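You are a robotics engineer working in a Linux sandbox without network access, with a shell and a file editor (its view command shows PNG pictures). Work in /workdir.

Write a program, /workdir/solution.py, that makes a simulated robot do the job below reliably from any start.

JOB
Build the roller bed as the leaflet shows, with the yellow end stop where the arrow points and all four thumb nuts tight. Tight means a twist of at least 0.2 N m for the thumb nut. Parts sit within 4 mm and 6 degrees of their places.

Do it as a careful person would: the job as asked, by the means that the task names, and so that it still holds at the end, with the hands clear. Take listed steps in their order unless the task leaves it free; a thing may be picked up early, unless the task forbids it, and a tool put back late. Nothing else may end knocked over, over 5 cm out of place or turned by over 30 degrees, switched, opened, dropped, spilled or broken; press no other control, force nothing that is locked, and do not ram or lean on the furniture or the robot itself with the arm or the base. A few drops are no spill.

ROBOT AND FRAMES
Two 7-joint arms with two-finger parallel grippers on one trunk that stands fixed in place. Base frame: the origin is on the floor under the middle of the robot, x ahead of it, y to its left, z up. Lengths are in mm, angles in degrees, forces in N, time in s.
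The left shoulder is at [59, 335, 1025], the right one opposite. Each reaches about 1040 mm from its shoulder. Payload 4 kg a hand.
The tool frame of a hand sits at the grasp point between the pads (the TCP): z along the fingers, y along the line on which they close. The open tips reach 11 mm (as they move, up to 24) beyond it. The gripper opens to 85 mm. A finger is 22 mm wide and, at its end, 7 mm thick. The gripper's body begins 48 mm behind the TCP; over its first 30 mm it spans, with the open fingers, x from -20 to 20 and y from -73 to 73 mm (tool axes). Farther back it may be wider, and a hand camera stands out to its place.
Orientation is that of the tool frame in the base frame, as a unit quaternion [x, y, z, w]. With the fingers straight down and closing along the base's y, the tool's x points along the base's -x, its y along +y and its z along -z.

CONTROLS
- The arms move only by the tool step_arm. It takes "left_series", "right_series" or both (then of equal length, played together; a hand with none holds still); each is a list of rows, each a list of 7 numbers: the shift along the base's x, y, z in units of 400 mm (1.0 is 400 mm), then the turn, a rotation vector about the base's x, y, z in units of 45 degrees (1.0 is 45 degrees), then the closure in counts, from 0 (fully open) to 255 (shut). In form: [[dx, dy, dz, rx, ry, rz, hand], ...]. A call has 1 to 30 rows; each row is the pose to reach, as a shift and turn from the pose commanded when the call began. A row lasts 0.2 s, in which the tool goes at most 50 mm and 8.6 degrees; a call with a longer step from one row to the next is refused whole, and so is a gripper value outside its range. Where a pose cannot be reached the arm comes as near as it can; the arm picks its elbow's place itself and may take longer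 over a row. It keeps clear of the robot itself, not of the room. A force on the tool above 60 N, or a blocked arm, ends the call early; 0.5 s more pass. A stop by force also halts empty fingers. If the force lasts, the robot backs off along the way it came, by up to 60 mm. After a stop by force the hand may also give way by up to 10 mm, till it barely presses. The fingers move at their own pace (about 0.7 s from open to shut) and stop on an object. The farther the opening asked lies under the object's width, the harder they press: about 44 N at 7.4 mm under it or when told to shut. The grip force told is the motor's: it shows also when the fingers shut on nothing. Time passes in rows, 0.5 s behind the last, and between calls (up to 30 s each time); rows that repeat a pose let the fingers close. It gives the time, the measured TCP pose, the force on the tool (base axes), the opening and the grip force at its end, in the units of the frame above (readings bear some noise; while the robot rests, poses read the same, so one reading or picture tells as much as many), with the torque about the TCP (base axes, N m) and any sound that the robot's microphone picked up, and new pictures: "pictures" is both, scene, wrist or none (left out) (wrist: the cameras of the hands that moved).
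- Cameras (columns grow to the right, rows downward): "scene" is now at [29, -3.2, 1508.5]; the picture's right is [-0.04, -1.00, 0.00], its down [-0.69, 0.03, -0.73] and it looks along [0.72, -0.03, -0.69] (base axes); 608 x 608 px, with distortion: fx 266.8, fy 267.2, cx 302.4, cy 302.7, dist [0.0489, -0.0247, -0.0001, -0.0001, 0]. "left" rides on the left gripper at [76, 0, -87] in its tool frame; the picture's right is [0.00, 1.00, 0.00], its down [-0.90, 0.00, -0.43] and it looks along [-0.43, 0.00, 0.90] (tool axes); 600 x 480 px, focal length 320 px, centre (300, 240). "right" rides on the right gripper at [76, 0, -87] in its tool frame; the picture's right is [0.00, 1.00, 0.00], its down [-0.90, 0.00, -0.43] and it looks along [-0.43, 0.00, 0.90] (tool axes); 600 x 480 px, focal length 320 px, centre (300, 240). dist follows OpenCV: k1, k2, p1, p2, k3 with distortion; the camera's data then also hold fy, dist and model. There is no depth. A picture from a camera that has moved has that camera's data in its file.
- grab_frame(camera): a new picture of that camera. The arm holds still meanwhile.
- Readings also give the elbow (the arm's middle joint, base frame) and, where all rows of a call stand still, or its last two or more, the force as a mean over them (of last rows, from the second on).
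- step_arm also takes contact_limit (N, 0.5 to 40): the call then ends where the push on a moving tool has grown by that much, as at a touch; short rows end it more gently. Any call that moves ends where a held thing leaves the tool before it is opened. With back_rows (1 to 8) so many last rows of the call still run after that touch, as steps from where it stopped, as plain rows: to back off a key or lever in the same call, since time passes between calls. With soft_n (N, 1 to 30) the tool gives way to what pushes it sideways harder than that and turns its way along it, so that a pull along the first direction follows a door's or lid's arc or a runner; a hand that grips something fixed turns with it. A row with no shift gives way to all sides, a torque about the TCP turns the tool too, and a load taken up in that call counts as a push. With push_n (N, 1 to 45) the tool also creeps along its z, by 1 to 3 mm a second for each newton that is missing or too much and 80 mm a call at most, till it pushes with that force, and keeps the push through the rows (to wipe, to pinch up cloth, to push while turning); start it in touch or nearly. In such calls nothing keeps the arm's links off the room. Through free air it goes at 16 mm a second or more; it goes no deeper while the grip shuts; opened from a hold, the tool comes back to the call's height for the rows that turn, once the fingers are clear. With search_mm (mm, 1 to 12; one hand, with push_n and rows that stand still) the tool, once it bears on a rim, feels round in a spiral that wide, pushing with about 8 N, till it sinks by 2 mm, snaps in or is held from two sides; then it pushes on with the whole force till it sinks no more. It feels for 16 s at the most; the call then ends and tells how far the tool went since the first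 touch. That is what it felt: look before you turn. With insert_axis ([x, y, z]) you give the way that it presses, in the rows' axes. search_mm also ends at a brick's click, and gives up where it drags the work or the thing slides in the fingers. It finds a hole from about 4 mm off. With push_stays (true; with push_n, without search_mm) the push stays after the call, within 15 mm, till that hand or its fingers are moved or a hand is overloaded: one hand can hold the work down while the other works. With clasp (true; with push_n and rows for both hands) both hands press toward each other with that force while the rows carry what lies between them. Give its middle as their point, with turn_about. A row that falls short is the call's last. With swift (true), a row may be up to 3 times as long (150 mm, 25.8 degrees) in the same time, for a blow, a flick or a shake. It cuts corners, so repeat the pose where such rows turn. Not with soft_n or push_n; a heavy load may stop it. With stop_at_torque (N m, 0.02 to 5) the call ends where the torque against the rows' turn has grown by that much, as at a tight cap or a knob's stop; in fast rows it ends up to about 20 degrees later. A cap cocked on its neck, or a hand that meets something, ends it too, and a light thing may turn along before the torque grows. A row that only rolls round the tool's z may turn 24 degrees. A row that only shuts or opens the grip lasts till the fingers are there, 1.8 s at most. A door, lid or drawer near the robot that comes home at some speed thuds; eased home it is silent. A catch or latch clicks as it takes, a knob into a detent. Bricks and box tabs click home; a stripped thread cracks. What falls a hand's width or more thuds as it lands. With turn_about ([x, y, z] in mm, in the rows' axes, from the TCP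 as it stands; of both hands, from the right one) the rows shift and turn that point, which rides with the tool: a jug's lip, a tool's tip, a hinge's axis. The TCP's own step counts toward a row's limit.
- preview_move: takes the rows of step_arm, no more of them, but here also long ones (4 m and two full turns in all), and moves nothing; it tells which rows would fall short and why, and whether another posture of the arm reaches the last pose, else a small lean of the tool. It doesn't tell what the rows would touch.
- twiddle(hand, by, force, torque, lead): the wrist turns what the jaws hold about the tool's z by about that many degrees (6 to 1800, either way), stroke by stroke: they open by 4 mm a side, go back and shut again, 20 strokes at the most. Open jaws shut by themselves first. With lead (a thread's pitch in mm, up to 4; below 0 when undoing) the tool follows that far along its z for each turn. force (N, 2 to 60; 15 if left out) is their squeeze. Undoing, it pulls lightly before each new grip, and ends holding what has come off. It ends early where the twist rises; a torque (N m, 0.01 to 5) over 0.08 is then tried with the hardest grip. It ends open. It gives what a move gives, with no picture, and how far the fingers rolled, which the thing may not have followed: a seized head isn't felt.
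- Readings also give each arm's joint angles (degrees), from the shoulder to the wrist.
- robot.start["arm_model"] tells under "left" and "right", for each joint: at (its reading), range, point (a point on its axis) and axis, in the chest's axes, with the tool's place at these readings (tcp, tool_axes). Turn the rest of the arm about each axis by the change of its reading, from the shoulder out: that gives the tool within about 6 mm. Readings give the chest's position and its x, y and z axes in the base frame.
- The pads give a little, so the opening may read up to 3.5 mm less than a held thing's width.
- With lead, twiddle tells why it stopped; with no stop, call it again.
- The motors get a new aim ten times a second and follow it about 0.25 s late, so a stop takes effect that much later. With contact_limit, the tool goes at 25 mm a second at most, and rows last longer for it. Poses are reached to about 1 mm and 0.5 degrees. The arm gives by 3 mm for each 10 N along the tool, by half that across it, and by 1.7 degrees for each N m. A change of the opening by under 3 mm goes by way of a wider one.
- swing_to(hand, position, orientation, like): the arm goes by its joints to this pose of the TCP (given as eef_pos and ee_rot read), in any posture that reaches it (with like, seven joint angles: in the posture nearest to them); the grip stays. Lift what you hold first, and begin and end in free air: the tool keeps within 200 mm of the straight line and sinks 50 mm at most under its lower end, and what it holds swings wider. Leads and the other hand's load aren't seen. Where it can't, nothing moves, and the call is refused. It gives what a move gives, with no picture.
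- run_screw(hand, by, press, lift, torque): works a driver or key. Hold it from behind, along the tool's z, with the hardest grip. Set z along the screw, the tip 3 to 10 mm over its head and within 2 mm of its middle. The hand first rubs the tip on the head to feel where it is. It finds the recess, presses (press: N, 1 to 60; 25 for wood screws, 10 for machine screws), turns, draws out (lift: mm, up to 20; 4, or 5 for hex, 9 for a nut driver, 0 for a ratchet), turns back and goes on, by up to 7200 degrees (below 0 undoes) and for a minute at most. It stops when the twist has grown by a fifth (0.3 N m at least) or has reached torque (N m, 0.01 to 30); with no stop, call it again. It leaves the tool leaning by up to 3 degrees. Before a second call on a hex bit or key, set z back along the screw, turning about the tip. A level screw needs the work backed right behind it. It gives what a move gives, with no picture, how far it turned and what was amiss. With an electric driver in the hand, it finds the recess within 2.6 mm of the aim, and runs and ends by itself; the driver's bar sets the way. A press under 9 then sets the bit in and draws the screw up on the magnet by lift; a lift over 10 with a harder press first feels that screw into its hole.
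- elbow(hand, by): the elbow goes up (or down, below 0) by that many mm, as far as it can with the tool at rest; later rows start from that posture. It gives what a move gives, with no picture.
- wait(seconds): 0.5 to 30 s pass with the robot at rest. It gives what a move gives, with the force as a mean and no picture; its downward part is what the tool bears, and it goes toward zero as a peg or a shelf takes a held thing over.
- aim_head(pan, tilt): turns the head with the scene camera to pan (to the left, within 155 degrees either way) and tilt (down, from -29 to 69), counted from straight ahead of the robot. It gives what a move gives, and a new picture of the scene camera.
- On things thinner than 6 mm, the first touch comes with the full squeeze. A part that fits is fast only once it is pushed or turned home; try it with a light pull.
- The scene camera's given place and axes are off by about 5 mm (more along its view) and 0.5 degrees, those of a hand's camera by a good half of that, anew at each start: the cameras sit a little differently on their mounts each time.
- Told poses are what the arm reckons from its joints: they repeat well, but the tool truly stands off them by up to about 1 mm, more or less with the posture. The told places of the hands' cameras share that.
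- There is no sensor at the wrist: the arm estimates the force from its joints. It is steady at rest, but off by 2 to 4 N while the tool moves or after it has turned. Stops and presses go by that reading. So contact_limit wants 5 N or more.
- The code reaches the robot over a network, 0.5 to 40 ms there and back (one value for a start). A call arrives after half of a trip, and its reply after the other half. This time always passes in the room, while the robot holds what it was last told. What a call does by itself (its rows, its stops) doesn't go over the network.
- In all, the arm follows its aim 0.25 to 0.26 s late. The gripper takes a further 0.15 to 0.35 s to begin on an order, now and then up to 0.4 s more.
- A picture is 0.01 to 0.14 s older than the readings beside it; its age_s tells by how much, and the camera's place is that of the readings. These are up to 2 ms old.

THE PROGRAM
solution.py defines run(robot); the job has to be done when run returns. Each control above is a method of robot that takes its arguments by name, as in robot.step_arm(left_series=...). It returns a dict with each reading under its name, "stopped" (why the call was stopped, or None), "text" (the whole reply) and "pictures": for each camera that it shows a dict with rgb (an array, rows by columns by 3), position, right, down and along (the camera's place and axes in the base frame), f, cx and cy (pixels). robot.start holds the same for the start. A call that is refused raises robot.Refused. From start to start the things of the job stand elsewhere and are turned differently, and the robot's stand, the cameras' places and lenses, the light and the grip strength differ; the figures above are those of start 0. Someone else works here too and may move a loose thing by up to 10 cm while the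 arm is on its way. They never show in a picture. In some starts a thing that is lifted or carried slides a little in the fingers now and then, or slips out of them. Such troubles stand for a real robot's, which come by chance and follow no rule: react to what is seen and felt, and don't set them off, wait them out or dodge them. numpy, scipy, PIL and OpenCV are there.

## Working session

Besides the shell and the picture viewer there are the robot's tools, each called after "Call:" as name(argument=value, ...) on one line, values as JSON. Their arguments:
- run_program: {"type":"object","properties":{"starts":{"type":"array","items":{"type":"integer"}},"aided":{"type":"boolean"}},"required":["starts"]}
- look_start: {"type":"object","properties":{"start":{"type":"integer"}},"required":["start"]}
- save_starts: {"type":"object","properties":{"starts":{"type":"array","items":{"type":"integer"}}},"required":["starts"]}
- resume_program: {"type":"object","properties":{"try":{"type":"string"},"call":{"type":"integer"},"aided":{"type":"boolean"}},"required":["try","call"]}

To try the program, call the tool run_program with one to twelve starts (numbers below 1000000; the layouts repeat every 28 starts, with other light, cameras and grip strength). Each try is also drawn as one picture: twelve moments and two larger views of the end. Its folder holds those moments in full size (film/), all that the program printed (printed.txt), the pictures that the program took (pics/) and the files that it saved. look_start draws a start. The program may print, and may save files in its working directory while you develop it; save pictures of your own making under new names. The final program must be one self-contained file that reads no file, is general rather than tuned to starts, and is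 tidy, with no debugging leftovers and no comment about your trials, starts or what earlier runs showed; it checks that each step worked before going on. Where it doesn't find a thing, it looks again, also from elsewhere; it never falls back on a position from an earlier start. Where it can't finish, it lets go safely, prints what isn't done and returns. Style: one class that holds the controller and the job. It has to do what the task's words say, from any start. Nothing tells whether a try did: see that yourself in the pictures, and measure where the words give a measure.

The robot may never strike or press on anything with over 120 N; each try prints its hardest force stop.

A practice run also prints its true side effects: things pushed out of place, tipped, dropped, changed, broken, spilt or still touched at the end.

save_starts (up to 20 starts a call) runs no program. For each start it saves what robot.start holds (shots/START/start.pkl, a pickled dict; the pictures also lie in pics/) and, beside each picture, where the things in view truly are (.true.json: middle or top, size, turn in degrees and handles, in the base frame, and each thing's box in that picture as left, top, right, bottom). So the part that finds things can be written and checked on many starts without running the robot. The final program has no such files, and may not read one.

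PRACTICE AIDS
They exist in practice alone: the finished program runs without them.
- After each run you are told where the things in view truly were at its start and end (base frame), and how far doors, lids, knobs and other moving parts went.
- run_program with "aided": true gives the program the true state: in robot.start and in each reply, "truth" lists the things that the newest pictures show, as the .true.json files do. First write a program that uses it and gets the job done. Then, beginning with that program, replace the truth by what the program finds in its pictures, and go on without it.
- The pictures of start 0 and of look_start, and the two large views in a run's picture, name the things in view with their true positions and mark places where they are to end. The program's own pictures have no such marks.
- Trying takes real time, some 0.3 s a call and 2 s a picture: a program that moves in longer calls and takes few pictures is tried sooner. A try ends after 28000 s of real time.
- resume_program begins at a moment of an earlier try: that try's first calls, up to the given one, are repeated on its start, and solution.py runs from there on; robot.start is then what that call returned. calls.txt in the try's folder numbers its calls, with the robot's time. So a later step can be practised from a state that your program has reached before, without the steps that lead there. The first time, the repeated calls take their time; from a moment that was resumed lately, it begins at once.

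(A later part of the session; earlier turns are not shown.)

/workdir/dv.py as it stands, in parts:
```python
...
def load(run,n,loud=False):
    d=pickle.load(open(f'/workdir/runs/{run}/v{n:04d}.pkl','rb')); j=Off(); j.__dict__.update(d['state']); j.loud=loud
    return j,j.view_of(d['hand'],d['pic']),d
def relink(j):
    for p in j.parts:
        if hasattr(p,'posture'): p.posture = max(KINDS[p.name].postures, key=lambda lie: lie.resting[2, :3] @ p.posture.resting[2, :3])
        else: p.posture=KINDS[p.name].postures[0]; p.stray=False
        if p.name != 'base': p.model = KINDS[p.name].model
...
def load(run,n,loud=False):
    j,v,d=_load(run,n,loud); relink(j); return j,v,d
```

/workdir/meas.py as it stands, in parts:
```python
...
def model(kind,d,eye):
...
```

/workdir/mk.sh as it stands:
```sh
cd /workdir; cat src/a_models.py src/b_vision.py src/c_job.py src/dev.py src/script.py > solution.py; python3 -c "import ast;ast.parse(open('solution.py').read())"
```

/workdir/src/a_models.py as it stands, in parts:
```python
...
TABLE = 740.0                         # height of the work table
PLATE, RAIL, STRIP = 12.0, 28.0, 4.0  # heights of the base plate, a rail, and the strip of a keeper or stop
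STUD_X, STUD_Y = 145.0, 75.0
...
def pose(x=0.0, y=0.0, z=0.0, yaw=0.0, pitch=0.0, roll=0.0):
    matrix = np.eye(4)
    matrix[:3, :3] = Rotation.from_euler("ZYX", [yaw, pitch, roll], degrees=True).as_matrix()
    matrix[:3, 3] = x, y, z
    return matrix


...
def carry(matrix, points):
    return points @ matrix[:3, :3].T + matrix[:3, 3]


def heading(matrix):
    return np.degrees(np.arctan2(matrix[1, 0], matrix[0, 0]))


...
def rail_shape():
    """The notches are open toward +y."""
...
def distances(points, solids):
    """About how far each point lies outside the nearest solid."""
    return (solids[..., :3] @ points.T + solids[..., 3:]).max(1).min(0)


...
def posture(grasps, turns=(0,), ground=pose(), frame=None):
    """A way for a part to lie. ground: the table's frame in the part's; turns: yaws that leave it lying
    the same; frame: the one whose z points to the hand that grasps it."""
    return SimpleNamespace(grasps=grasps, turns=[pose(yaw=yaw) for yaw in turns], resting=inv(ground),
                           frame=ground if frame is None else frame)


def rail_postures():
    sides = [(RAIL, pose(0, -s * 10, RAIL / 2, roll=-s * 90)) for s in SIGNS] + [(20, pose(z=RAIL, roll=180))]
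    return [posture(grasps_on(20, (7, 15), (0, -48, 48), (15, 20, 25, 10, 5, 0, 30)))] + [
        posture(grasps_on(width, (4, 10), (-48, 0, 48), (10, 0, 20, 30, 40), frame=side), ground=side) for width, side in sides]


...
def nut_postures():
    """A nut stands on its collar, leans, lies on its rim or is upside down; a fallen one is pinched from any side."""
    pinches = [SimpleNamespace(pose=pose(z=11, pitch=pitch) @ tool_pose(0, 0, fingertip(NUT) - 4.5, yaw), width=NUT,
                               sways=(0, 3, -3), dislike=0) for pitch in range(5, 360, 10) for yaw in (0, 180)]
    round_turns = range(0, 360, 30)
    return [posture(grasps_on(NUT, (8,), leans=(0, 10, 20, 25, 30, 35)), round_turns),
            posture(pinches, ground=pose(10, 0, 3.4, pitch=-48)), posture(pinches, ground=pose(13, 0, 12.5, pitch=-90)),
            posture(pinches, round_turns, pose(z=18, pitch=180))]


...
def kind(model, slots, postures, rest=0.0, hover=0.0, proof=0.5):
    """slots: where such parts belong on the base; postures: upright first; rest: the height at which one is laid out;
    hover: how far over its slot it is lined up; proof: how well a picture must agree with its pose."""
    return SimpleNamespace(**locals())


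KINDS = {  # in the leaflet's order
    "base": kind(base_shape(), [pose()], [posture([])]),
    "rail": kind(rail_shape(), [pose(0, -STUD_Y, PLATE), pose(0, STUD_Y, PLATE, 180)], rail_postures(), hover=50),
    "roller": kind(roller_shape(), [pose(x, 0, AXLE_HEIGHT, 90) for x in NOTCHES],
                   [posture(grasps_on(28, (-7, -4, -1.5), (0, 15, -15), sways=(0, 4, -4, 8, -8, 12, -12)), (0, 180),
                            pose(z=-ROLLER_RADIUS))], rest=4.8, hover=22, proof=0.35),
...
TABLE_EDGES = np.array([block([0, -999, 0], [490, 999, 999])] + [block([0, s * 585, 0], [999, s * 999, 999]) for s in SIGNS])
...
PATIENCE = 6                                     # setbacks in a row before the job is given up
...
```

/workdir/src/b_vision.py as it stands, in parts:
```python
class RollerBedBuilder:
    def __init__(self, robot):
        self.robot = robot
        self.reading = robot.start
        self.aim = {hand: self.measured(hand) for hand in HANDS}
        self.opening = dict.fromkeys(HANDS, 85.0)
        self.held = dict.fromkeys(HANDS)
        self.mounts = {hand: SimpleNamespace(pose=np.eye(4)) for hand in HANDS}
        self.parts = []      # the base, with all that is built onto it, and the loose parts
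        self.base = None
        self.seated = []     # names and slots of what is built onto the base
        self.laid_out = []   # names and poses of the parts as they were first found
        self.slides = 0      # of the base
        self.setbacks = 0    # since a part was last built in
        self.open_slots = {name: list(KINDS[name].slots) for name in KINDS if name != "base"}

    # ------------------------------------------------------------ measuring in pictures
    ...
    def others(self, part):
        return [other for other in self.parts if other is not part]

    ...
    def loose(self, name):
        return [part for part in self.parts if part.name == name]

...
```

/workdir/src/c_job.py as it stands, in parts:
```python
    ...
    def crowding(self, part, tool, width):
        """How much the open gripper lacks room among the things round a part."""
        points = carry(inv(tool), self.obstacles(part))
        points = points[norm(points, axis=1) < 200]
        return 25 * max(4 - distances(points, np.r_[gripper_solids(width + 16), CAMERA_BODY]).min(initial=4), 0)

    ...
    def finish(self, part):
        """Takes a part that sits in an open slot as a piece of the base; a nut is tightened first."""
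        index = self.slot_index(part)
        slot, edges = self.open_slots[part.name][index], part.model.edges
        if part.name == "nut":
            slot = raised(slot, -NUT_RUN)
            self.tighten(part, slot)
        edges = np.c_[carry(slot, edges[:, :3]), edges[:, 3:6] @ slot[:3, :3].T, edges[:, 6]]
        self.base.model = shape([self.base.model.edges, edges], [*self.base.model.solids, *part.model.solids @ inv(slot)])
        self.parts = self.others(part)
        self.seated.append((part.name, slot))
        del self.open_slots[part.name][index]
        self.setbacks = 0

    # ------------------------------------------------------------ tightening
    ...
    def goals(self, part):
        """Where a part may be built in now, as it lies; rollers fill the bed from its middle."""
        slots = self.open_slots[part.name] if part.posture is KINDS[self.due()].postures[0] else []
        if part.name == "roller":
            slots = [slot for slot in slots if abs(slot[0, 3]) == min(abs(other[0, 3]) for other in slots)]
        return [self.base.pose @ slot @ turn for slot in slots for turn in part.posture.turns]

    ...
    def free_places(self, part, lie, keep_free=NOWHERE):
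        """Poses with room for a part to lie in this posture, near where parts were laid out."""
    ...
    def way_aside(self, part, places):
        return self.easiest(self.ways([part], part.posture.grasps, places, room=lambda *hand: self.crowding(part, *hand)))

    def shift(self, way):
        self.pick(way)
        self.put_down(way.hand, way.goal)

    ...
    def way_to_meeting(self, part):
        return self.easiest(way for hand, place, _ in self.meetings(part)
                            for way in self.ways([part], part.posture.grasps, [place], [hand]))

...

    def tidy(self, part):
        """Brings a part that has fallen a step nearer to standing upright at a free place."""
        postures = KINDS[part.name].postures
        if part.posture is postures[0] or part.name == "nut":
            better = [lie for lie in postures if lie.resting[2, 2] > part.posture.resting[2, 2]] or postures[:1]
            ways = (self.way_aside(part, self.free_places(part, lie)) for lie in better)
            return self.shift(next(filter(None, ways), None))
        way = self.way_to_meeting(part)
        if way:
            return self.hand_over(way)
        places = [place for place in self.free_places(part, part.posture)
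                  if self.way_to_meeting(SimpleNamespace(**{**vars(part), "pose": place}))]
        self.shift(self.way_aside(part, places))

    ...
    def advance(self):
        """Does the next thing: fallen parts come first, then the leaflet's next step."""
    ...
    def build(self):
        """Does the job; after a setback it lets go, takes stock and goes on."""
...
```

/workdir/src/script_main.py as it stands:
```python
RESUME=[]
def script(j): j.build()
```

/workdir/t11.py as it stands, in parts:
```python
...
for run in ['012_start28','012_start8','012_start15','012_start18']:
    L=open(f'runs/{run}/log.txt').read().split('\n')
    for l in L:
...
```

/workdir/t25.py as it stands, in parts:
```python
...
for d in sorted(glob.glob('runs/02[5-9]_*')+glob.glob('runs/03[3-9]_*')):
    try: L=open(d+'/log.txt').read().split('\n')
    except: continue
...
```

```bash
cd /workdir && for k in rail keeper stop roller nut; do echo $k; grep -H " measure $k " runs/02[5-9]_*/log.txt runs/033_*/log.txt | awk '{print $5, $1}' | sed -e 's/runs\///; s/\/log.txt//' | sort -n | awk '$1<0.72' | head -40 | tr '\n' ';'; echo; grep -h " measure $k " runs/02[5-9]_*/log.txt runs/033_*/log.txt | wc -l; done; grep -H " examine " runs/02[3-9]_*/log.txt runs/033_*/log.txt | sed -e 's/runs\///; s/\/log.txt//' | cut -c1-120
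```

```text
rail
0.5 025_start112:16;0.5 029_start121:16;0.5 029_start125:72;0.5 033_start130:16;0.5 033_start131:74;0.56 033_start130:67;0.64 033_start130:23;0.66 029_start120:54;0.67 033_start130:70;0.7 025_start115:89;
574
keeper
0.5 025_start116:264;0.5 028_start109:225;0.5 029_start126:253;0.6 029_start117:355;0.61 025_start116:248;0.63 025_start116:238;0.64 025_start116:243;0.65 025_start116:250;0.65 029_start117:336;0.66 025_start116:240;0.67 025_start116:246;0.67 025_start116:253;0.68 028_start115:245;0.7 033_start119:331;0.7 033_start131:283;0.71 029_start117:394;0.71 029_start117:396;
530
stop
0.5 025_start114:41;0.5 028_start115:278;0.5 029_start120:346;0.5 033_start118:41;0.5 033_start133:43;
333
roller
0.35 033_start119:278;0.36 029_start119:169;0.38 029_start119:171;0.38 033_start119:280;0.43 025_start114:213;0.49 025_start114:211;0.57 033_start133:140;0.58 025_start112:156;0.6 025_start112:201;0.61 025_start113:217;0.61 028_start115:152;0.64 033_start131:146;0.64 033_start133:138;0.64 033_start133:202;0.65 025_start109:173;0.65 029_start118:267;0.66 025_start109:164;0.66 025_start110:193;0.66 033_start131:238;0.67 025_start109:214;0.67 025_start110:191;0.67 025_start110:223;0.67 025_start110:228;0.67 029_start117:198;0.67 029_start127:117;0.67 033_start133:136;0.68 025_start109:171;0.68 025_start109:193;0.68 025_start110:195;0.68 025_start110:217;0.68 028_start115:150;0.68 029_start120:286;0.69 025_start110:170;0.69 025_start113:129;0.69 025_start115:150;0.69 025_start115:152;0.69 028_start110:170;0.69 029_start117:200;0.69 029_start127:57;0.69 033_start127:251;
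1317
nut
0.5 025_start111:304;0.5 025_start113:389;0.5 025_start115:559;0.55 029_start117:477;0.55 033_start119:400;
1260
023_start101:92 t174 examine rail [ 755. -233.] 0.94 [ 755.2 -233.   740.3    0.4    0.1  360. ]
023_start101:127 t254 examine rail [732. -17.] 0.88 [730.8 -17.6 752.1  88.7   0.  359.1]
023_start101:321 t537 examine keeper [ 476. -506.] 0
023_start101:330 t547 examine keeper [441. 424.] 0.41 [444.3 406.2 752.6   9.5   1.2  96.5]
023_start101:339 t557 examine keeper [ 491. -460.] 0
023_start101:351 t589 examine keeper [969. -39.] 0.56 [985.5 -63.3 751.6  91.5  -0.3 113.8]
023_start101:359 t597 examine keeper [1003.  -88.] 0.55 [987.1 -76.5 801.5 -83.2  -0.2 116.9]
023_start101:370 t613 examine keeper [992.   1.] 0.5 [996.6 -31.5 751.9 -82.5   1.  116. ]
023_start101:383 t645 examine keeper [1042.  178.] 0.43 [1073.   138.4  784.3   -3.8   -2.5  115.8]
023_start101:392 t655 examine keeper [ 546. -544.] 0
023_start101:400 t663 examine keeper [ 585. -295.] 0
023_start102:92 t173 examine rail [ 755. -217.] 0.92 [ 754.8 -217.3  740.4   -2.6    0.   359.9]
023_start102:306 t482 examine keeper [467. 395.] 0
023_start102:315 t491 examine keeper [ 497. -476.] 0
023_start102:324 t500 examine keeper [429. 415.] 0
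023_start102:336 t532 examine keeper [999.  25.] 0.55 [991.2 -15.7 768.6  98.   -3.9 115.1]
023_start102:344 t540 examine keeper [1010.   59.] 0.53 [991.7  32.2 754.3  96.3   0.1   1.3]
023_start102:352 t550 examine keeper [1003.  100.] 0.47 [994.6  72.5 764.  -83.7  -1.4 112.6]
023_start102:364 t584 examine keeper [1059.  250.] 0
023_start102:372 t594 examine keeper [512. 372.] 0
023_start102:381 t604 examine keeper [ 534. -214.] 0
023_start103:39 t96 examine rail [759. 197.] 0.91 [758.5 199.7 740.2  -1.7  -0.  359.9]
023_start103:94 t183 examine stop [557. -72.] 0.92 [556.6 -71.2 740.3 -88.5   0.  359.9]
023_start103:279 t443 examine roller [ 688. -403.] 0.75 [ 686.7 -402.2  758.9   90.     0.2    0. ]
023_start103:381 t598 examine keeper [561. 412.] 0
023_start103:393 t628 examine keeper [1138. -138.] 0
023_start103:402 t640 examine keeper [1135.   72.] 0.56 [1157.8   42.4  778.5 -171.5    2.9  352.6]
023_start103:410 t648 examine keeper [590. -14.] 0
023_start103:422 t677 examine keeper [566. 380.] 0
023_start103:431 t687 examine keeper [ 514. -364.] 0
023_start103:439 t695 examine keeper [ 548. -384.] 0
024_start105:132 t212 examine roller [ 542. -418.] 0.87 [ 542.2 -416.2  758.4   89.4    0.1    0. ]
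024_start105:474 t704 examine nut [795. 400.] 0.96 [793.2 399.6 740.5  -0.    0.9 359.7]
025_start110:290 t421 examine keeper [724. 247.] 0.93 [725.3 247.3 740.4  -0.7   0.    0.7]
025_start111:327 t462 examine nut [ 673. -378.] 0.96 [ 671.4 -377.5  741.1    0.     0.8    0.3]
025_start112:39 t96 examine rail [627. 175.] 0.92 [627.4 175.1 740.1  -1.3  -0.1 359.3]
025_start113:401 t633 examine nut [527. 385.] 0.3 [529.5 420.6 747.   -1.   86.9   0.3]
025_start113:409 t641 examine nut [685. 414.] 0.26 [690.8 422.7 749.5  -1.4  82.3   1.1]
025_start113:418 t650 examine nut [ 484. -213.] 0.15 [ 482.3 -180.   761.4  151.9   -2.5    1.7]
025_start113:430 t670 examine nut [956.  99.] 0.46 [926.7 104.  789.3 -50.2  -7.1 187.2]
025_start113:438 t678 examine nut [916.  89.] 0.6 [ 919.1   79.5  784.6 -136.9   82.7  179.7]
025_start113:446 t685 examine nut [949.  -5.] 0.4 [942.   -9.3 807.5 124.2   6.5 186.9]
025_start113:458 t702 examine nut [607. 416.] 0.22 [624.7 420.3 748.5  -0.4  80.    0.5]
025_start113:466 t710 examine nut [676. 415.] 0.24 [691.2 423.  748.4  -1.8  79.5   1.5]
025_start113:475 t720 examine nut [ 669. -402.] 0.21 [ 700.  -422.4  756.9   16.7   76.6  174.6]
025_start113:519 t783 examine nut [545. 373.] 0.31 [547.1 385.3 751.5  -4.7  88.3 175.9]
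025_start113:528 t792 examine nut [ 481. -211.] 0.2 [ 489.8 -175.2  751.3 -125.6   88.5  359. ]
025_start113:537 t803 examine nut [850. 176.] 0
025_start113:549 t819 examine nut [941. 101.] 0.46 [926.2  87.8 803.2 -93.1  -3.3 175.8]
025_start113:557 t826 examine nut [948.  -6.] 0.35 [ 957.9    2.2  788.8 -114.9    0.   185.1]
025_start113:565 t833 examine nut [902.  91.] 0.63 [ 937.6  108.8  783.6 -125.8   88.1  359.8]
025_start113:577 t849 examine nut [658. 419.] 0.25 [673.7 419.5 745.3   0.1  60.8   0.5]
025_start113:585 t856 examine nut [611. 319.] 0
025_start113:594 t864 examine nut [ 669. -402.] 0.2 [ 669.7 -398.8  747.9   20.3   83.6    0.4]
025_start113:637 t926 examine nut [529. 382.] 0.29 [529.3 420.3 747.3  -0.7  86.7   0.4]
025_start113:645 t933 examine nut [605. 416.] 0.21 [609.9 393.9 753.    0.1  65.7   0.5]
025_start113:653 t940 examine nut [528. 417.] 0.3 [547.  422.4 753.7   5.5  86.5 185.2]
025_start113:665 t957 examine nut [953.  87.] 0.42 [ 932.    93.   788.4 -136.4   -5.9  176. ]
025_start113:673 t964 examine nut [927. 112.] 0.45 [ 936.9   99.7  776.1 -174.6   46.2    5. ]
025_start113:681 t971 examine nut [946.   0.] 0.54 [952.4  -1.1 803.2 -10.6  83.6 181. ]
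025_start113:693 t988 examine nut [ 660. -409.] 0.21 [ 654.4 -407.1  745.6   18.9   66.1  354.3]
025_start113:702 t996 examine nut [612. 414.] 0.24 [607.5 420.5 749.1 177.9  88.3 183. ]
025_start113:710 t1004 examine nut [664. 423.] 0.23 [691.1 420.9 749.7  -1.5  78.6   1.2]
025_start113:753 t1064 examine nut [530. 378.] 0.33 [547.2 419.1 749.9   5.1  86.8 185.8]
025_start113:761 t1073 examine nut [877. 143.] 0.39 [918.5 102.4 804.6 -71.5  -0.6 184.4]
025_start113:770 t1083 examine nut [ 665. -396.] 0.19 [ 686.7 -390.2  750.1   32.7   81.2  180.1]
025_start113:782 t1101 examine nut [948. 100.] 0.36 [936.9  92.1 771.1 -93.2  -1.5 178.9]
025_start113:790 t1108 examine nut [953.  39.] 0.43 [947.9  -2.1 798.1 170.4  80.5 359.3]
025_start113:798 t1118 examine nut [929. 167.] 0.47 [932.  119.5 799.8  60.7  87.9   2.7]
025_start113:810 t1135 examine nut [610. 416.] 0.23 [613.7 387.1 743.8   0.2  66.6   0.7]
025_start113:819 t1143 examine nut [ 621. -427.] 0.16 [ 666.7 -402.1  738.9 -154.2   43.     4.3]
025_start113:828 t1152 examine nut [664. 424.] 0.24 [691.3 420.  745.6  -1.8  75.9   1.6]
025_start113:871 t1212 examine nut [549. 413.] 0.24 [530.7 425.7 743.5  -9.7  59.9 359.8]
025_start113:879 t1218 examine nut [551. 375.] 0.27 [529.1 386.5 751.1   0.3  89.9   0.1]
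025_start113:888 t1228 examine nut [ 483. -213.] 0.2 [ 489.8 -174.2  760.8 -126.5   82.4    0.3]
025_start113:900 t1246 examine nut [950. 107.] 0.53 [ 928.3  102.8  805.3 -115.2    4.3  173. ]
025_start113:908 t1253 examine nut [919.  78.] 0.58 [936.6  86.9 771.2 164.9  35.8 359.4]
025_start113:916 t1261 examine nut [949.  -5.] 0.47 [945.4   7.7 802.7  54.7  84.7 179.1]
025_start113:928 t1279 examine nut [ 645. -416.] 0.19 [ 668.2 -400.1  744.3   19.8   59.9  355.5]
025_start113:937 t1288 examine nut [691. 420.] 0.26 [708.9 418.9 748.7  -5.5  86.  175.2]
025_start113:946 t1297 examine nut [ 686. -392.] 0.19 [ 686.3 -389.8  749.8   33.5   83.1  179.5]
025_start114:64 t112 examine stop [567. -22.] 0.95 [567.2 -20.9 740.2 -94.3  -0.1 360. ]
025_start115:571 t1098 examine nut [698. 128.] 0.95 [698.8 127.4 784.7 101.2  -0.2 360. ]
025_start116:287 t411 examine keeper [686. 257.] 0.94 [686.1 257.3 740.1 175.5  -0.  359.6]
025_start116:366 t526 examine nut [ 747. -402.] 0.9 [ 749.2 -403.4  745.    61.7   50.6  357.5]
028_start109:248 t365 examine keeper [688. 260.] 0.85 [ 688.7  260.9  740.2 -176.8   -0.1  359.2]
028_start110:42 t100 examine rail [682. 184.] 0.87 [681.9 186.7 740.4  -0.    0.1 359.8]
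028_start110:99 t182 examine stop [578. -12.] 0.96 [578.7 -12.2 740.2 -87.4   0.3 360. ]
028_start110:366 t543 examine stop [681. 204.] 0.96 [681.7 203.3 740.1   2.   -0.1   0.4]
028_start115:301 t429 examine stop [811. 198.] 0.95 [810.2 198.  740.4  -2.8   0.    0.5]
029_start117:83 t162 examine rail [ 660. -208.] 0.94 [ 660.2 -207.8  750.6   22.3    0.1   80.5]
029_start117:367 t567 examine keeper [ 701. -290.] 0.93 [ 701.5 -290.3  740.2 -178.9    0.1    0.1]
029_start117:423 t657 examine keeper [702. 246.] 0.95 [702.7 246.3 740.1   1.5  -0.    0.4]
029_start117:500 t765 examine nut [750. 318.] 0.93 [749.  318.1 740.4  -0.    1.  359.7]
029_start118:73 t134 examine stop [ 639. -106.] 0.46 [ 634.6 -116.3  771.7  167.8   -6.2    2.1]
029_start118:81 t142 examine stop [686. -30.] 0.59 [690.3 -28.7 747.2  97.8  -1.2 107. ]
029_start118:90 t152 examine stop [576. 370.] 0.19 [615.2 367.3 739.7   2.8  -2.6 348.6]
029_start118:102 t173 examine stop [ 635. -116.] 0.49 [ 634.7 -115.6  771.4  167.5   -6.   359.8]
029_start118:110 t180 examine stop [ 598. -114.] 0.45 [ 639.8 -118.1  788.   -13.6    0.7    0.7]
029_start118:118 t187 examine stop [ 632. -154.] 0
029_start118:130 t207 examine stop [508. 327.] 0.43 [497.5 292.6 790.4 -90.1   4.6  87.2]
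029_start118:138 t215 examine stop [507. 362.] 0.44 [496.7 321.5 773.5 -90.    1.3  87.1]
029_start118:147 t225 examine stop [ 699. -205.] 0
029_start118:300 t439 examine roller [ 661. -113.] 0.5 [ 666.7 -107.2  771.4  102.5   -4.6  359.9]
029_start118:309 t450 examine roller [652.   4.] 0
029_start118:318 t462 examine roller [639. -31.] 0.84 [647.1 -47.9 780.4   7.1  -2.9   0. ]
029_start118:330 t481 examine stop [ 601. -135.] 0.64 [ 607.8 -111.2  786.7   55.     1.5    2.1]
029_start118:339 t490 examine stop [618. 366.] 0.17 [ 624.4  370.2  740.7 -174.8    0.5    8.1]
029_start118:348 t500 examine stop [ 636. -173.] 0.52 [ 669.6 -166.6  737.9   -5.6   -0.6    0. ]
029_start118:360 t520 examine stop [ 591. -113.] 0.6 [ 607.2 -110.9  786.3 -124.4   -1.7  358.8]
029_start118:368 t526 examine stop [ 598. -148.] 0.59 [ 609.2 -112.4  786.9 -126.5   -0.8  358.5]
029_start118:380 t544 examine stop [502. 324.] 0
029_start118:388 t552 examine stop [503. 368.] 0.2 [540.8 376.4 759.5   0.2   4.5  93.1]
029_start118:397 t561 examine stop [ 634. -404.] 0.18 [ 632.  -403.7  754.2   12.8   -0.7   84.5]
029_start118:426 t604 examine stop [ 602. -135.] 0.52 [ 607.8 -112.8  785.2   54.     1.2    3. ]
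029_start118:435 t613 examine stop [623. 372.] 0.19 [614.  367.3 739.6   3.1  -2.8 347.1]
029_start118:443 t620 examine stop [577. 369.] 0.2 [615.6 378.3 749.2   3.9  -1.   79.4]
029_start118:455 t640 examine stop [ 604. -115.] 0.57 [ 607.1 -111.8  770.8   54.6    7.9   13.5]
029_start118:463 t648 examine stop [ 652. -177.] 0.53 [ 668.8 -169.5  737.1  171.4   -1.4    4.3]
029_start118:471 t655 examine stop [ 588. -148.] 0.61 [ 608.5 -111.9  787.    54.2    0.9    2.4]
029_start118:483 t673 examine stop [502. 324.] 0.22 [ 497.8  318.   744.7 -175.8   -4.1  350. ]
029_start118:492 t682 examine stop [ 635. -405.] 0.2 [ 636.9 -412.4  741.1   13.     0.7  356. ]
029_start118:500 t689 examine stop [ 647. -461.] 0.18 [ 642.8 -455.9  752.6   13.8    1.3    8.8]
029_start118:528 t730 examine stop [ 607. -107.] 0.53 [ 611.2 -113.   789.    51.6    0.4    0.4]
029_start118:537 t740 examine stop [624. 376.] 0.19 [614.1 378.6 739.9  11.3  -1.4   0.9]
029_start118:546 t751 examine stop [ 637. -165.] 0.37 [ 618.7 -163.5  738.5 -174.6    1.3  354.4]
029_start118:558 t772 examine stop [ 611. -115.] 0.6 [ 609.7 -112.7  786.7 -126.9   -1.4  356.9]
029_start118:566 t778 examine stop [ 590. -147.] 0.61 [ 608.5 -111.8  787.3 -126.    -0.3  359.4]
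029_start118:574 t786 examine stop [ 650. -177.] 0.52 [ 669.  -167.2  737.2  172.6   -1.4    1.6]
029_start118:586 t804 examine stop [510. 330.] 0
029_start118:594 t811 examine stop [511. 291.] 0.42 [496.6 250.3 772.2 -89.8  -2.9  87.2]
029_start118:603 t821 examine stop [ 635. -405.] 0.2 [ 636.6 -412.7  741.5   12.8    0.2  353.1]
029_start118:631 t862 examine stop [ 608. -105.] 0.55 [ 608.1 -110.5  788.7 -124.7   -0.5  358.7]
029_start118:640 t872 examine stop [618. 367.] 0.17 [ 625.1  369.4  741.6 -174.3   -1.1    9.5]
029_start118:649 t882 examine stop [645. -79.] 0.53 [ 613.5 -102.3  737.9 -127.8   -0.1    0.6]
029_start118:661 t902 examine stop [ 611. -115.] 0.49 [ 607.1 -112.   773.9   55.1    4.8    8.4]
029_start118:669 t909 examine stop [ 588. -148.] 0.62 [ 608.6 -112.   785.3   54.     2.     3. ]
029_start118:677 t917 examine stop [ 650. -177.] 0.56 [ 668.9 -165.9  737.8  172.9   -2.   359.3]
029_start118:689 t936 examine stop [498. 289.] 0.44 [497.5 257.8 789.6 -89.9   0.2  87.3]
029_start118:698 t945 examine stop [ 648. -461.] 0.17 [ 636.4 -459.   738.2 -171.2   -0.8  353.1]
029_start118:707 t954 examine stop [499. 367.] 0.19 [540.9 377.3 760.4  -0.4   7.5  94.4]
029_start118:736 t1000 examine stop [ 609. -113.] 0.56 [ 608.4 -111.   788.7 -125.1   -0.4    0.8]
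029_start118:744 t1008 examine stop [ 646. -460.] 0.18 [ 636.3 -454.9  738.4 -167.2   -1.1  347.9]
029_start118:753 t1017 examine stop [574. 377.] 0.21 [ 615.1  367.9  739.8 -176.9    0.2  359.9]
029_start118:765 t1040 examine stop [ 603. -116.] 0.52 [ 607.1 -111.6  773.4 -125.7   -5.5  353.8]
029_start118:773 t1047 examine stop [ 650. -177.] 0.59 [ 669.5 -166.5  736.5  175.6   -1.6    0.2]
029_start118:781 t1055 examine stop [ 599. -151.] 0.6 [ 609.2 -112.5  785.3 -126.8   -1.7  358.1]
029_start118:793 t1075 examine stop [510. 329.] 0
029_start118:802 t1084 examine stop [ 634. -404.] 0.18 [ 631.9 -403.7  755.1   12.7   -0.8   85.6]
029_start118:811 t1094 examine stop [625. 325.] 0.2 [628.4 326.7 740.7   3.1   1.1  11.6]
029_start119:289 t398 examine stop [616. 383.] 0.17 [623.1 380.6 746.2   3.3  -1.  347.1]
029_start119:298 t406 examine stop [ 613. -486.] 0.2 [ 613.4 -476.7  740.7  176.1   -2.     0.9]
029_start119:306 t413 examine stop [ 616. -431.] 0.19 [ 620.4 -426.4  753.1   -3.8   -0.6   90.3]
029_start119:321 t441 examine stop [620. 396.] 0.17 [ 617.   380.   738.9 -177.1   -1.6   14.7]
029_start119:329 t448 examine stop [624. 331.] 0.19 [ 623.3  328.5  747.4 -177.4    3.3   79.8]
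029_start119:338 t457 examine stop [ 621. -486.] 0.2 [ 613.1 -476.6  740.7  176.1   -1.1    1.6]
029_start120:42 t100 examine rail [700. 158.] 0.89 [699.8 188.2 749.8  -0.2  -0.   89.9]
029_start120:87 t205 examine rail [679.  15.] 0.86 [678.6  15.7 761.6  -0.3   5.2 359.1]
029_start120:369 t584 examine stop [724. 180.] 0.96 [723.8 180.4 740.1   0.4   0.    0.3]
029_start120:425 t662 examine nut [ 667. -432.] 0.95 [ 665.2 -428.9  746.2   86.8   -0.3    0.8]
029_start120:575 t906 examine nut [ 653. -274.] 0.91 [ 652.  -274.1  741.1    0.    -0.6  359.2]
029_start121:39 t95 examine rail [634. 178.] 0.93 [634.9 177.7 740.4   2.3   0.1 359.9]
029_start125:95 t176 examine rail [ 657. -232.] 0.93 [ 656.4 -232.2  740.6    3.4   -0.   360. ]
029_start126:276 t394 examine keeper [ 707. -263.] 0.96 [ 706.8 -262.4  740.5 -175.4    0.   359.7]
029_start127:69 t120 examine stop [555. -93.] 0.93 [554.3 -89.2 739.6 -94.3   0.4 359.9]
029_start127:129 t232 examine rail [ 802. -229.] 0.81 [ 802.  -228.3  749.6    7.7   -0.    90.1]
029_start127:363 t572 examine keeper [ 652. -205.] 0.48 [ 656.  -183.8  771.4   86.9   -2.6    2. ]
029_start127:371 t579 examine keeper [ 658. -243.] 0.46 [ 655.1 -205.   768.7   87.1   -2.6    2.3]
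029_start127:380 t590 examine keeper [910.  75.] 0.48 [949.4  74.3 788.6  96.2   0.6   1.3]
029_start127:392 t621 examine keeper [ 657. -190.] 0.51 [ 655.5 -191.6  770.9   87.    -0.6    1.8]
029_start127:401 t634 examine keeper [951.  77.] 0.47 [954.2  84.2 788.1  99.2   1.2 359. ]
029_start127:409 t643 examine keeper [951.  14.] 0.5 [959.4   4.8 787.8 -82.8   1.    1.8]
029_start127:421 t673 examine keeper [ 656. -214.] 0.45 [ 655.3 -198.5  770.9  -93.     3.4  358.2]
029_start127:429 t681 examine keeper [ 659. -307.] 0.48 [ 665.1 -306.2  748.3  -89.8    0.   107.2]
029_start127:438 t691 examine keeper [507. 348.] 0
033_start118:64 t114 examine stop [525. -68.] 0.95 [525.7 -68.3 740.3  74.7  -0.1   0.1]
033_start119:42 t102 examine rail [742. 188.] 0.95 [741.8 191.1 740.2   2.8   0.1 359.6]
033_start119:132 t258 examine rail [652. -10.] 0.93 [648.8  -6.6 751.8  87.2   0.  359.8]
033_start119:210 t372 examine roller [562. 357.] 0.84 [562.  357.4 758.5 -87.5  -0.  360. ]
033_start119:423 t646 examine nut [ 776. -292.] 0.97 [ 780.2 -291.8  740.9    0.    -0.3  359.6]
033_start127:172 t266 examine roller [605. 377.] 0.88 [605.4 378.8 758.5  83.5  -0.2 360. ]
033_start127:202 t311 examine roller [572. 383.] 0.89 [572.4 381.8 758.1  82.2  -0.2 360. ]
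033_start127:232 t355 examine roller [581. 387.] 0.87 [580.5 388.3 758.6  84.2  -0.2   0. ]
033_start127:263 t398 examine roller [577. 382.] 0.85 [576.7 382.9 758.1  75.3  -0.4 360. ]
033_start130:93 t180 examine rail [697. 184.] 0.92 [697.5 187.1 740.2  -4.8   0.2 359.9]
033_start131:97 t181 examine rail [ 778. -211.] 0.88 [ 776.7 -211.1  739.9    2.3    0.     0.2]
033_start132:286 t428 examine keeper [735. 240.] 0.93 [ 735.7  240.2  739.7 -179.3    0.1  359.5]
033_start132:642 t978 examine nut [852. 358.] 0.9 [861.9 367.  745.4   0.1  49.3   3.9]
033_start133:66 t115 examine stop [522.  92.] 0.96 [522.1  92.7 739.5  88.3  -0.  360. ]
```

```bash
cd /workdir && cat show.py | head -40; W=150 ./lg 033_start119 275 296 'measure|plan' | cut -c1-120; python3 show.py 3 0.8 033_start119:278 033_start119:280 025_start114:211
```

```text
from dv import *
# show.py cols scale run:n ...
ims=[]; cols=int(sys.argv[1]); sc=float(sys.argv[2])
for a in sys.argv[3:]:
    if ':' in a: run,a=a.split(':')
    j,v,d=load(run,int(a)); h=d['hand']
    if j.held[h]: j.fit([v],[(j.held[h],HELD)],(12,8,5,3,2,2))
    if j.base: j.fit([v],[(j.base,LYING)])
    im=draw(j,v,j.parts,sc); cv2.putText(im,f'{run} {a}',(4,20),0,.6,(0,255,0)); ims.append(im)
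while len(ims)%cols: ims.append(ims[0]*0)
cv2.imwrite('pics/m.png',np.vstack([np.hstack(ims[i:i+cols]) for i in range(0,len(ims),cols)]))
275 t453 measure roller 0.84 0 [0.58 -0.35 0.23 -0. 0.11 0.01]
275 t453 plan roller right 17 0.0 [678. -459. 775. 85. 0. 180.] [641. -131. 791. -3. 0. 180.]
278 t458 measure roller 0.35 0 [-0.22 -0.37 -0.09 0. -0. 0.5 ]
280 t460 measure roller 0.38 0 [0.35 -0.49 0. 0. -0. -0.03]
287 t471 measure roller 0.85 0 [-0.88 -0.18 0.45 0. 0.37 -0.12]
289 t473 measure roller 0.81 0 [0.26 0.19 -0.24 0. -0.13 -0. ]
291 t474 measure roller 0.86 0 [-0.14 -0.08 0.47 -0. 0.82 -0.02]
```

View /workdir/pics/m.png

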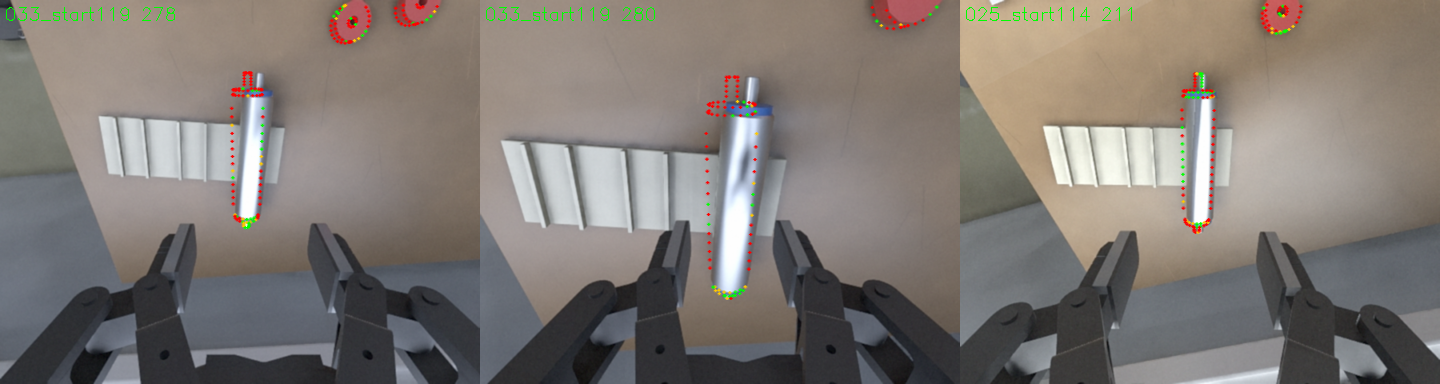

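```bash
cd /workdir && cp -r src src_v5 && python3 - <<'EOF'
p='src/c_job.py'; s=open(p).read()
old=s[s.index("    def tidy(self, part):"):s.index("        way = self.way_to_meeting(part)\n")]
new='''    def tidy(self, part):
        """Brings a part that has fallen a step nearer to standing upright; if it lies too awkwardly, to a handier place."""
        postures = KINDS[part.name].postures
        self.detours += 1
        if self.detours > 2 * PATIENCE:
            raise LookupError(f"no way is found to set the {part.name} upright")
        if part.posture is postures[0] or part.name == "nut":
            better = [lie for lie in postures if lie.resting[2, 2] > part.posture.resting[2, 2]]
            ways = (self.way_aside(part, self.free_places(part, lie)) for lie in [*better, part.posture])
            return self.shift(next(filter(None, ways), None))
'''
s=s.replace(old,new)
s=s.replace("""        del self.open_slots[part.name][index]
        self.setbacks = 0
""","""        del self.open_slots[part.name][index]
        self.setbacks = self.detours = 0
""")
open(p,'w').write(s)
p='src/b_vision.py'; s=open(p).read()
s=s.replace("""        self.setbacks = 0    # since a part was last built in
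""","""        self.setbacks = 0    # since a part was last built in
        self.detours = 0     # moves spent on fallen parts since then
""")
open(p,'w').write(s)
p='src/a_models.py'; s=open(p).read()
s=s.replace("""    "rail": kind(rail_shape(), [pose(0, -STUD_Y, PLATE), pose(0, STUD_Y, PLATE, 180)], rail_postures(), hover=50),""",
"""    "rail": kind(rail_shape(), [pose(0, -STUD_Y, PLATE), pose(0, STUD_Y, PLATE, 180)], rail_postures(), hover=50, proof=0.6),""")
s=s.replace("leans=(0, 10, 20, 25, 30, 35))","leans=(0, 10, 20, 25, 30, 35, 40))")
open(p,'w').write(s)
EOF
cat > src/script.py <<'EOF'
RESUME=[('033_start132',642)]
def script(j): j.build()
EOF
sh mk.sh
```

```text
(no output)
```

Call:
resume_program(try="033_start132", call=642)

```text
start 132: the program ran to its end; ended at 1463 s after 298 calls; force stops 0; side effects: none; picture: runs/034_start132/film.png
truly, at the start (base frame, mm): roller bed base middle [719.0, -25.0, 769.0], turned -91.0 degrees; notched rail middle [680.0, 193.0, 754.0], turned 0.0 degrees; keeper strip middle [736.0, 239.0, 751.0], turned 1.0 degrees; notched rail middle [669.0, -233.0, 754.0], turned -2.0 degrees; keeper strip middle [754.0, -292.0, 751.0], turned 0.0 degrees; roller middle [576.0, 414.0, 759.0], turned -97.0 degrees; roller middle [635.0, 407.0, 759.0], turned -97.0 degrees; roller middle [695.0, 399.0, 759.0], turned -97.0 degrees; roller middle [559.0, -467.0, 759.0], turned -72.0 degrees; roller middle [616.0, -448.0, 759.0], turned -72.0 degrees; roller middle [673.0, -429.0, 759.0], turned -72.0 degrees; end stop middle [548.0, -18.0, 756.0], turned -80.0 degrees; thumb nut middle [787.0, 294.0, 749.0], turned -16.0 degrees; thumb nut middle [676.0, 283.0, 749.0], turned -7.0 degrees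; thumb nut middle [796.0, -341.0, 749.0], turned 0.0 degrees; thumb nut middle [860.0, -375.0, 749.0], turned -35.0 degrees
truly, at the end (base frame, mm): roller bed base middle [643.0, -16.0, 769.0], turned -92.0 degrees; notched rail middle [568.0, -14.0, 766.0], turned -92.0 degrees; keeper strip middle [717.0, -18.0, 791.0], turned -92.0 degrees; notched rail middle [718.0, -18.0, 766.0], turned 89.0 degrees; keeper strip middle [569.0, -14.0, 791.0], turned 88.0 degrees; roller middle [644.0, 8.0, 775.0], turned -1.0 degrees; roller middle [645.0, 56.0, 775.0], turned -2.0 degrees; roller middle [647.0, 104.0, 775.0], turned -1.0 degrees; roller middle [642.0, -40.0, 775.0], turned 179.0 degrees; roller middle [641.0, -88.0, 775.0], turned 179.0 degrees; roller middle [640.0, -136.0, 775.0], turned 179.0 degrees; end stop middle [639.0, -161.0, 800.0], turned -1.0 degrees; thumb nut middle [722.0, 127.0, 793.0], turned -158.0 degrees; thumb nut middle [572.0, 131.0, 793.0], turned -69.0 degrees; thumb nut middle [564.0, -159.0, 797.0], turned -51.0 degrees; thumb nut middle [714.0, -163.0, 797.0], turned -68.0 degrees
A nut is tight, with a twist of about 0.39 N m.
A nut is tight, with a twist of about 0.46 N m.
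The roller bed is built and its four nuts are tight.
```

```bash
cd /workdir && cp src/script_main.py src/script.py && sh mk.sh; cat dv.py | head -40; cat t24.py; nproc; grep CHECKPOINT runs/033_start129/log.txt | tr '\n' ';'
```

```text
import pickle,sys,time
exec(open('/workdir/src/a_models.py').read()); exec(open('/workdir/src/b_vision.py').read()+open('/workdir/src/c_job.py').read())
from vis import L
from lay import things
np.set_printoptions(precision=2,suppress=True,linewidth=160)
NAMES={'roller bed base':'base','notched rail':'rail','keeper strip':'keeper','roller':'roller','end stop':'stop','thumb nut':'nut'}
def draw(job,view,parts,scale=2,grip=True):
    im=cv2.resize((np.clip(view.image,0,1)*255).astype(np.uint8)[:,:,::-1],None,fx=scale,fy=scale,interpolation=cv2.INTER_CUBIC)
    for part in parts:
        e=job.visible_edges(view,part)
        if len(e)<1: continue
        m=job.match(view,part,e,2)
        eye=(inv(part.pose)@view.pose@view.mount.pose)[:3,3]
        uv=job.pixels(view,carry(part.pose,outline(e,eye)))
        for q,o,c in zip(uv,m.miss,m.clear):
            cv2.circle(im,tuple((((q+.5)*scale-.5)*16).astype(int)),16,(0,255,0) if c>.3 and abs(o)<.7 else (0,200,255) if c>.3 and abs(o)<1.2 else (0,0,255),-1,cv2.LINE_AA,4)
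    return im
class Off(RollerBedBuilder):
    def __init__(s): pass
    def note(s,*a,**k):
        if s.loud: print(*a)
def load(run,n,loud=False):
    d=pickle.load(open(f'/workdir/runs/{run}/v{n:04d}.pkl','rb')); j=Off(); j.__dict__.update(d['state']); j.loud=loud
    return j,j.view_of(d['hand'],d['pic']),d
def relink(j):
    for p in j.parts:
        if hasattr(p,'posture'): p.posture = max(KINDS[p.name].postures, key=lambda lie: lie.resting[2, :3] @ p.posture.resting[2, :3])
        else: p.posture=KINDS[p.name].postures[0]; p.stray=False
        if p.name != 'base': p.model = KINDS[p.name].model
_load=load
def load(run,n,loud=False):
    j,v,d=_load(run,n,loud); relink(j); return j,v,d
from dv import *
import glob,re
for d in sorted(glob.glob('runs/02[459]_*')):
    log=open(d+'/log.txt').read(); m=re.search(r'^(\d+) t\d+ CHECKPOINT rail\n\d+ t\d+ slide (.*)',log,re.M)
    if not m: continue
    j=Off(); j.loud=False; j.__dict__.update(pickle.load(open(f'{d}/c{int(m[1]):04d}.pkl','rb')))
    for p in j.parts:
        p.posture = max(KINDS[p.name].postures, key=lambda lie: lie.resting[2, :3] @ p.posture.resting[2, :3])
        if p.name!='base': p.model=KINDS[p.name].model
    goal,swept,way=j.plan_slide(); out=''
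    for part in way:
        w=j.way_aside(part,j.free_places(part,part.posture,swept))
        if not w: out+=' NO WAY'; continue
        j.held[w.hand]=part; part.grip,part.width=inv(w.grasp.pose),w.grasp.width; j.aim[w.hand]=w.start@w.grasp.pose
        goals=[]; j.move=lambda g,*a,**k: goals.append(g[w.hand]); j.leave_edge(w.hand)
        out+=f' | {part.name} {w.hand} {part.pose[:2,3].round()} -> in {goals[-1][0,3] if goals else 0:.0f} -> {w.goal[:2,3].round()}'
    print(d[5:],re.sub(r' +',' ',m[2])[-32:],'NOW',goal[:2,3].round(),round(heading(goal)),out)
2
0 t0 CHECKPOINT stock;11 t37 CHECKPOINT stocked;39 t78 CHECKPOINT rail;97 t157 CHECKPOINT rail;119 t187 CHECKPOINT roller;140 t213 CHECKPOINT roller;161 t236 CHECKPOINT roller;183 t261 CHECKPOINT roller;204 t283 CHECKPOINT roller;225 t307 CHECKPOINT roller;249 t338 CHECKPOINT keeper;274 t373 CHECKPOINT keeper;298 t404 CHECKPOINT stop;415 t593 CHECKPOINT nut;537 t790 CHECKPOINT nut;664 t1002 CHECKPOINT nut;781 t1208 CHECKPOINT nut;
```

```bash
cd /workdir && cat > t26.py <<'EOF'
from dv import *
import re
class Fake(Off):
    def take_hold(s, way):
        if not way: raise RuntimeError('no way')
        way.part.pose=way.start; s.aim[way.hand]=way.start@way.grasp.pose
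        s.worst=max(s.worst,s.crowding(way.part,way.start@way.grasp.pose@way.sway,way.grasp.width))
    def leave_edge(s,h): pass
    def glide(s,h,g): s.aim[h]=g; s.upd(h)
    travel=glide
    def move(s,goals,*a,**k):
        for h,g in goals.items(): s.aim[h]=g; s.upd(h)
        return True
    def upd(s,h):
        if s.held[h]: s.held[h].pose=s.aim[h]@s.held[h].grip
    def look(s,h): pass
    def measure_held(s,*a): pass
    def close_on(s,*a): pass
    def set_opening(s,*a): pass
    def make_way(s,h): pass
    def put_down(s,h,p): s.steps.append('put'); super().put_down(h,p)
    def hand_over(s,w): s.steps.append('hand'); super().hand_over(w)
    def build_in(s,h,g): s.steps.append('in'); raise StopIteration
name,count=sys.argv[1],int(sys.argv[2]); rng=np.random.default_rng(int(sys.argv[3]) if len(sys.argv)>3 else 0)
runs=['033_start129','033_start131','033_start133']
prev={'rail':None,'roller':('rail',-1),'keeper':('roller',-1),'stop':('keeper',-1),'nut':('stop',-1)}[name]
fails=0
for t in range(count):
    run=runs[t%3]; log=open(f'runs/{run}/log.txt').read()
    cps=[(n,int(c)) for c,n in re.findall(r'^(\d+) t\d+ CHECKPOINT (\w+)',log,re.M)]
    call=[c for n,c in cps if n=='stocked'][0] if not prev else [c for n,c in cps if n==prev[0]][-1]
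    j=Fake(); j.loud=False; j.__dict__.update(pickle.load(open(f'runs/{run}/c{call:04d}.pkl','rb'))); relink(j); j.detours=0; j.setbacks=1; j.steps=[]; j.worst=0
    part=j.loose(name)[0]; P=KINDS[name].postures; k=rng.integers(len(P)); lie=P[k]
    solids=np.vstack([o.model.solids@inv(o.pose) for o in j.others(part)]+[TABLE_EDGES])
    while True:
        p=pose(rng.uniform(500,930),rng.uniform(-540,540),TABLE,rng.uniform(-180,180))@lie.resting
        pts=carry(p,part.model.skin)
        if distances(pts,solids).min()>10 and pts[:,0].max()<960: break
    part.pose,part.posture,part.stray=p,lie,True; t0=time.time()
    try:
        while True: j.advance()
    except StopIteration: res='ok'
    except Exception as e: res='FAIL '+str(e); fails+=1
    if res!='ok' or len(j.steps)>3 or j.worst>60: print(name,'posture',k,p[:2,3].round(),round(heading(p@lie.frame)),j.steps,res,'crowd',round(j.worst),f'{time.time()-t0:.0f}s',flush=True)
print(name,fails,'of',count,'fail')
EOF
(timeout 560 python3 t26.py nut 80 > /tmp/n.txt 2>&1 &) ; timeout 560 sh -c 'python3 t26.py roller 60; python3 t26.py stop 60; python3 t26.py keeper 50' > /tmp/o.txt 2>&1; cat /tmp/o.txt /tmp/n.txt | cut -c1-150
```

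```text
roller posture 0 [908. -43.] 93 [] FAIL no way crowd 0 0s
roller posture 0 [ 901. -416.] 82 [] FAIL no way crowd 0 0s
roller posture 0 [854. -22.] -96 [] FAIL no way crowd 0 0s
roller posture 0 [845. 457.] -84 [] FAIL no way crowd 0 0s
roller posture 0 [848.  65.] -76 [] FAIL no way crowd 0 0s
roller posture 0 [854. -91.] 119 [] FAIL no way crowd 0 0s
roller posture 0 [ 906. -403.] 131 [] FAIL no way crowd 0 0s
roller posture 0 [879.  12.] -56 [] FAIL no way crowd 0 0s
roller posture 0 [878. 337.] 60 [] FAIL no way crowd 0 0s
roller posture 0 [912. 460.] 89 [] FAIL no way crowd 0 0s
roller posture 0 [921.  97.] -65 [] FAIL no way crowd 0 0s
roller posture 0 [ 859. -128.] -63 [] FAIL no way crowd 0 0s
roller posture 0 [919.   4.] 91 [] FAIL no way crowd 0 0s
roller posture 0 [893. -26.] 131 [] FAIL no way crowd 0 0s
roller posture 0 [ 790. -148.] -61 [] FAIL no way crowd 0 0s
roller posture 0 [839.  61.] -100 [] FAIL no way crowd 0 0s
roller posture 0 [ 887. -171.] -94 [] FAIL no way crowd 0 0s
roller posture 0 [923. 364.] 100 [] FAIL no way crowd 0 0s
roller posture 0 [798.  92.] 84 [] FAIL no way crowd 0 0s
roller posture 0 [ 903. -121.] -121 [] FAIL no way crowd 0 0s
roller posture 0 [876. 477.] -86 [] FAIL no way crowd 0 0s
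roller posture 0 [834. 357.] -87 [] FAIL no way crowd 0 0s
roller posture 0 [887. -56.] -34 [] FAIL no way crowd 0 0s
roller posture 0 [899. -89.] -41 [] FAIL no way crowd 0 0s
roller posture 0 [842.  96.] -133 [] FAIL no way crowd 0 0s
roller posture 0 [825. -16.] 75 [] FAIL no way crowd 0 0s
roller posture 0 [ 825. -414.] -91 [] FAIL no way crowd 0 0s
roller posture 0 [ 917. -463.] 101 [] FAIL no way crowd 0 0s
roller posture 0 [926. 453.] -76 [] FAIL no way crowd 0 0s
roller posture 0 [ 891. -104.] 115 [] FAIL no way crowd 0 0s
roller 30 of 60 fail
stop posture 1 [732. 469.] 114 [] FAIL no way crowd 0 0s
stop posture 0 [858. 310.] -94 [] FAIL no way crowd 0 0s
stop posture 1 [906. -43.] 93 [] FAIL no way crowd 0 0s
stop posture 1 [ 898. -470.] 123 [] FAIL no way crowd 0 0s
stop posture 1 [917.  67.] -87 [] FAIL no way crowd 0 0s
stop posture 0 [848.  65.] -76 [] FAIL no way crowd 0 0s
stop posture 1 [ 890. -494.] 116 [] FAIL no way crowd 0 0s
stop posture 1 [679. 354.] -176 ['put', 'hand', 'put', 'in'] ok crowd 0 0s
stop posture 0 [879.  12.] -56 [] FAIL no way crowd 0 0s
stop posture 0 [912. 460.] 89 [] FAIL no way crowd 0 0s
stop posture 1 [760. 498.] -154 ['put', 'hand', 'put', 'in'] ok crowd 0 0s
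stop posture 1 [831. 447.] -134 ['put', 'hand', 'put', 'in'] ok crowd 0 0s
stop posture 1 [ 788. -196.] 76 [] FAIL no way crowd 0 0s
stop posture 0 [850. 111.] 56 [] FAIL no way crowd 0 0s
stop posture 0 [ 844. -192.] 107 [] FAIL no way crowd 0 0s
stop posture 0 [ 802. -223.] 96 [] FAIL no way crowd 0 0s
stop posture 1 [804.  74.] 117 ['put', 'hand', 'put', 'in'] ok crowd 0 0s
stop posture 1 [820. 155.] 81 [] FAIL no way crowd 0 0s
stop posture 0 [793. 364.] 93 [] FAIL no way crowd 0 0s
stop posture 1 [894. 348.] -116 ['put', 'hand', 'put', 'in'] ok crowd 0 0s
stop posture 1 [ 826. -420.] 45 [] FAIL no way crowd 0 0s
stop posture 0 [876. 477.] -86 [] FAIL no way crowd 0 0s
stop 17 of 60 fail
keeper posture 1 [838. -92.] 84 [] FAIL no way crowd 0 0s
keeper posture 1 [915.  67.] -87 [] FAIL no way crowd 0 0s
keeper posture 1 [ 714. -364.] 63 [] FAIL no way crowd 0 0s
keeper posture 0 [850. 111.] 56 [] FAIL no way crowd 0 0s
keeper posture 0 [855.  35.] 113 [] FAIL no way crowd 0 0s
keeper posture 1 [ 827. -422.] 45 [] FAIL no way crowd 0 0s
keeper posture 0 [ 853. -110.] -74 [] FAIL no way crowd 0 0s
keeper posture 1 [885. -44.] 92 [] FAIL no way crowd 0 0s
keeper posture 1 [877. 110.] 104 [] FAIL no way crowd 0 0s
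keeper posture 1 [840. -38.] 83 [] FAIL no way crowd 0 0s
keeper posture 0 [817. 100.] -105 [] FAIL no way crowd 0 0s
keeper posture 1 [880.  53.] 74 [] FAIL no way crowd 0 0s
keeper posture 1 [805. 197.] 123 [] FAIL no way crowd 0 0s
keeper posture 0 [ 896. -177.] 95 [] FAIL no way crowd 0 0s
keeper posture 1 [904. 139.] -99 [] FAIL no way crowd 0 0s
keeper posture 1 [873.  20.] 88 [] FAIL no way crowd 0 0s
keeper 16 of 50 fail
nut posture 3 [ 616. -496.] -174 ['put', 'put', 'put', 'in'] ok crowd 0 2s
nut posture 3 [734. 470.] 114 ['put', 'put', 'put', 'in'] ok crowd 0 2s
nut posture 3 [795. 162.] 68 ['put', 'put', 'put', 'in'] ok crowd 0 2s
nut posture 3 [ 667. -394.] 80 ['put', 'put', 'put', 'in'] ok crowd 0 2s
nut posture 3 [ 902. -154.] 26 ['put', 'put', 'put', 'put', 'in'] ok crowd 0 2s
```

```bash
cd /workdir; grep -c . /tmp/n.txt; grep -E "FAIL|fail" /tmp/n.txt | cut -c1-150; cat src/script.py; pgrep -af t26 | head
```

```text
32
nut posture 1 [917. 306.] -69 [] FAIL no way crowd 0 0s
nut posture 1 [912. 451.] 89 [] FAIL no way crowd 0 0s
nut posture 1 [858. 513.] 124 [] FAIL no way crowd 0 0s
nut posture 2 [868. 230.] -74 [] FAIL no way crowd 0 0s
nut posture 1 [ 933. -153.] -118 [] FAIL no way crowd 0 0s
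nut posture 1 [ 883. -456.] 71 [] FAIL no way crowd 0 0s
nut posture 2 [842.  74.] -100 [] FAIL no way crowd 0 0s
nut posture 2 [934. 468.] -125 [] FAIL no way crowd 0 0s
nut 8 of 80 fail
RESUME=[]
def script(j): j.build()
```

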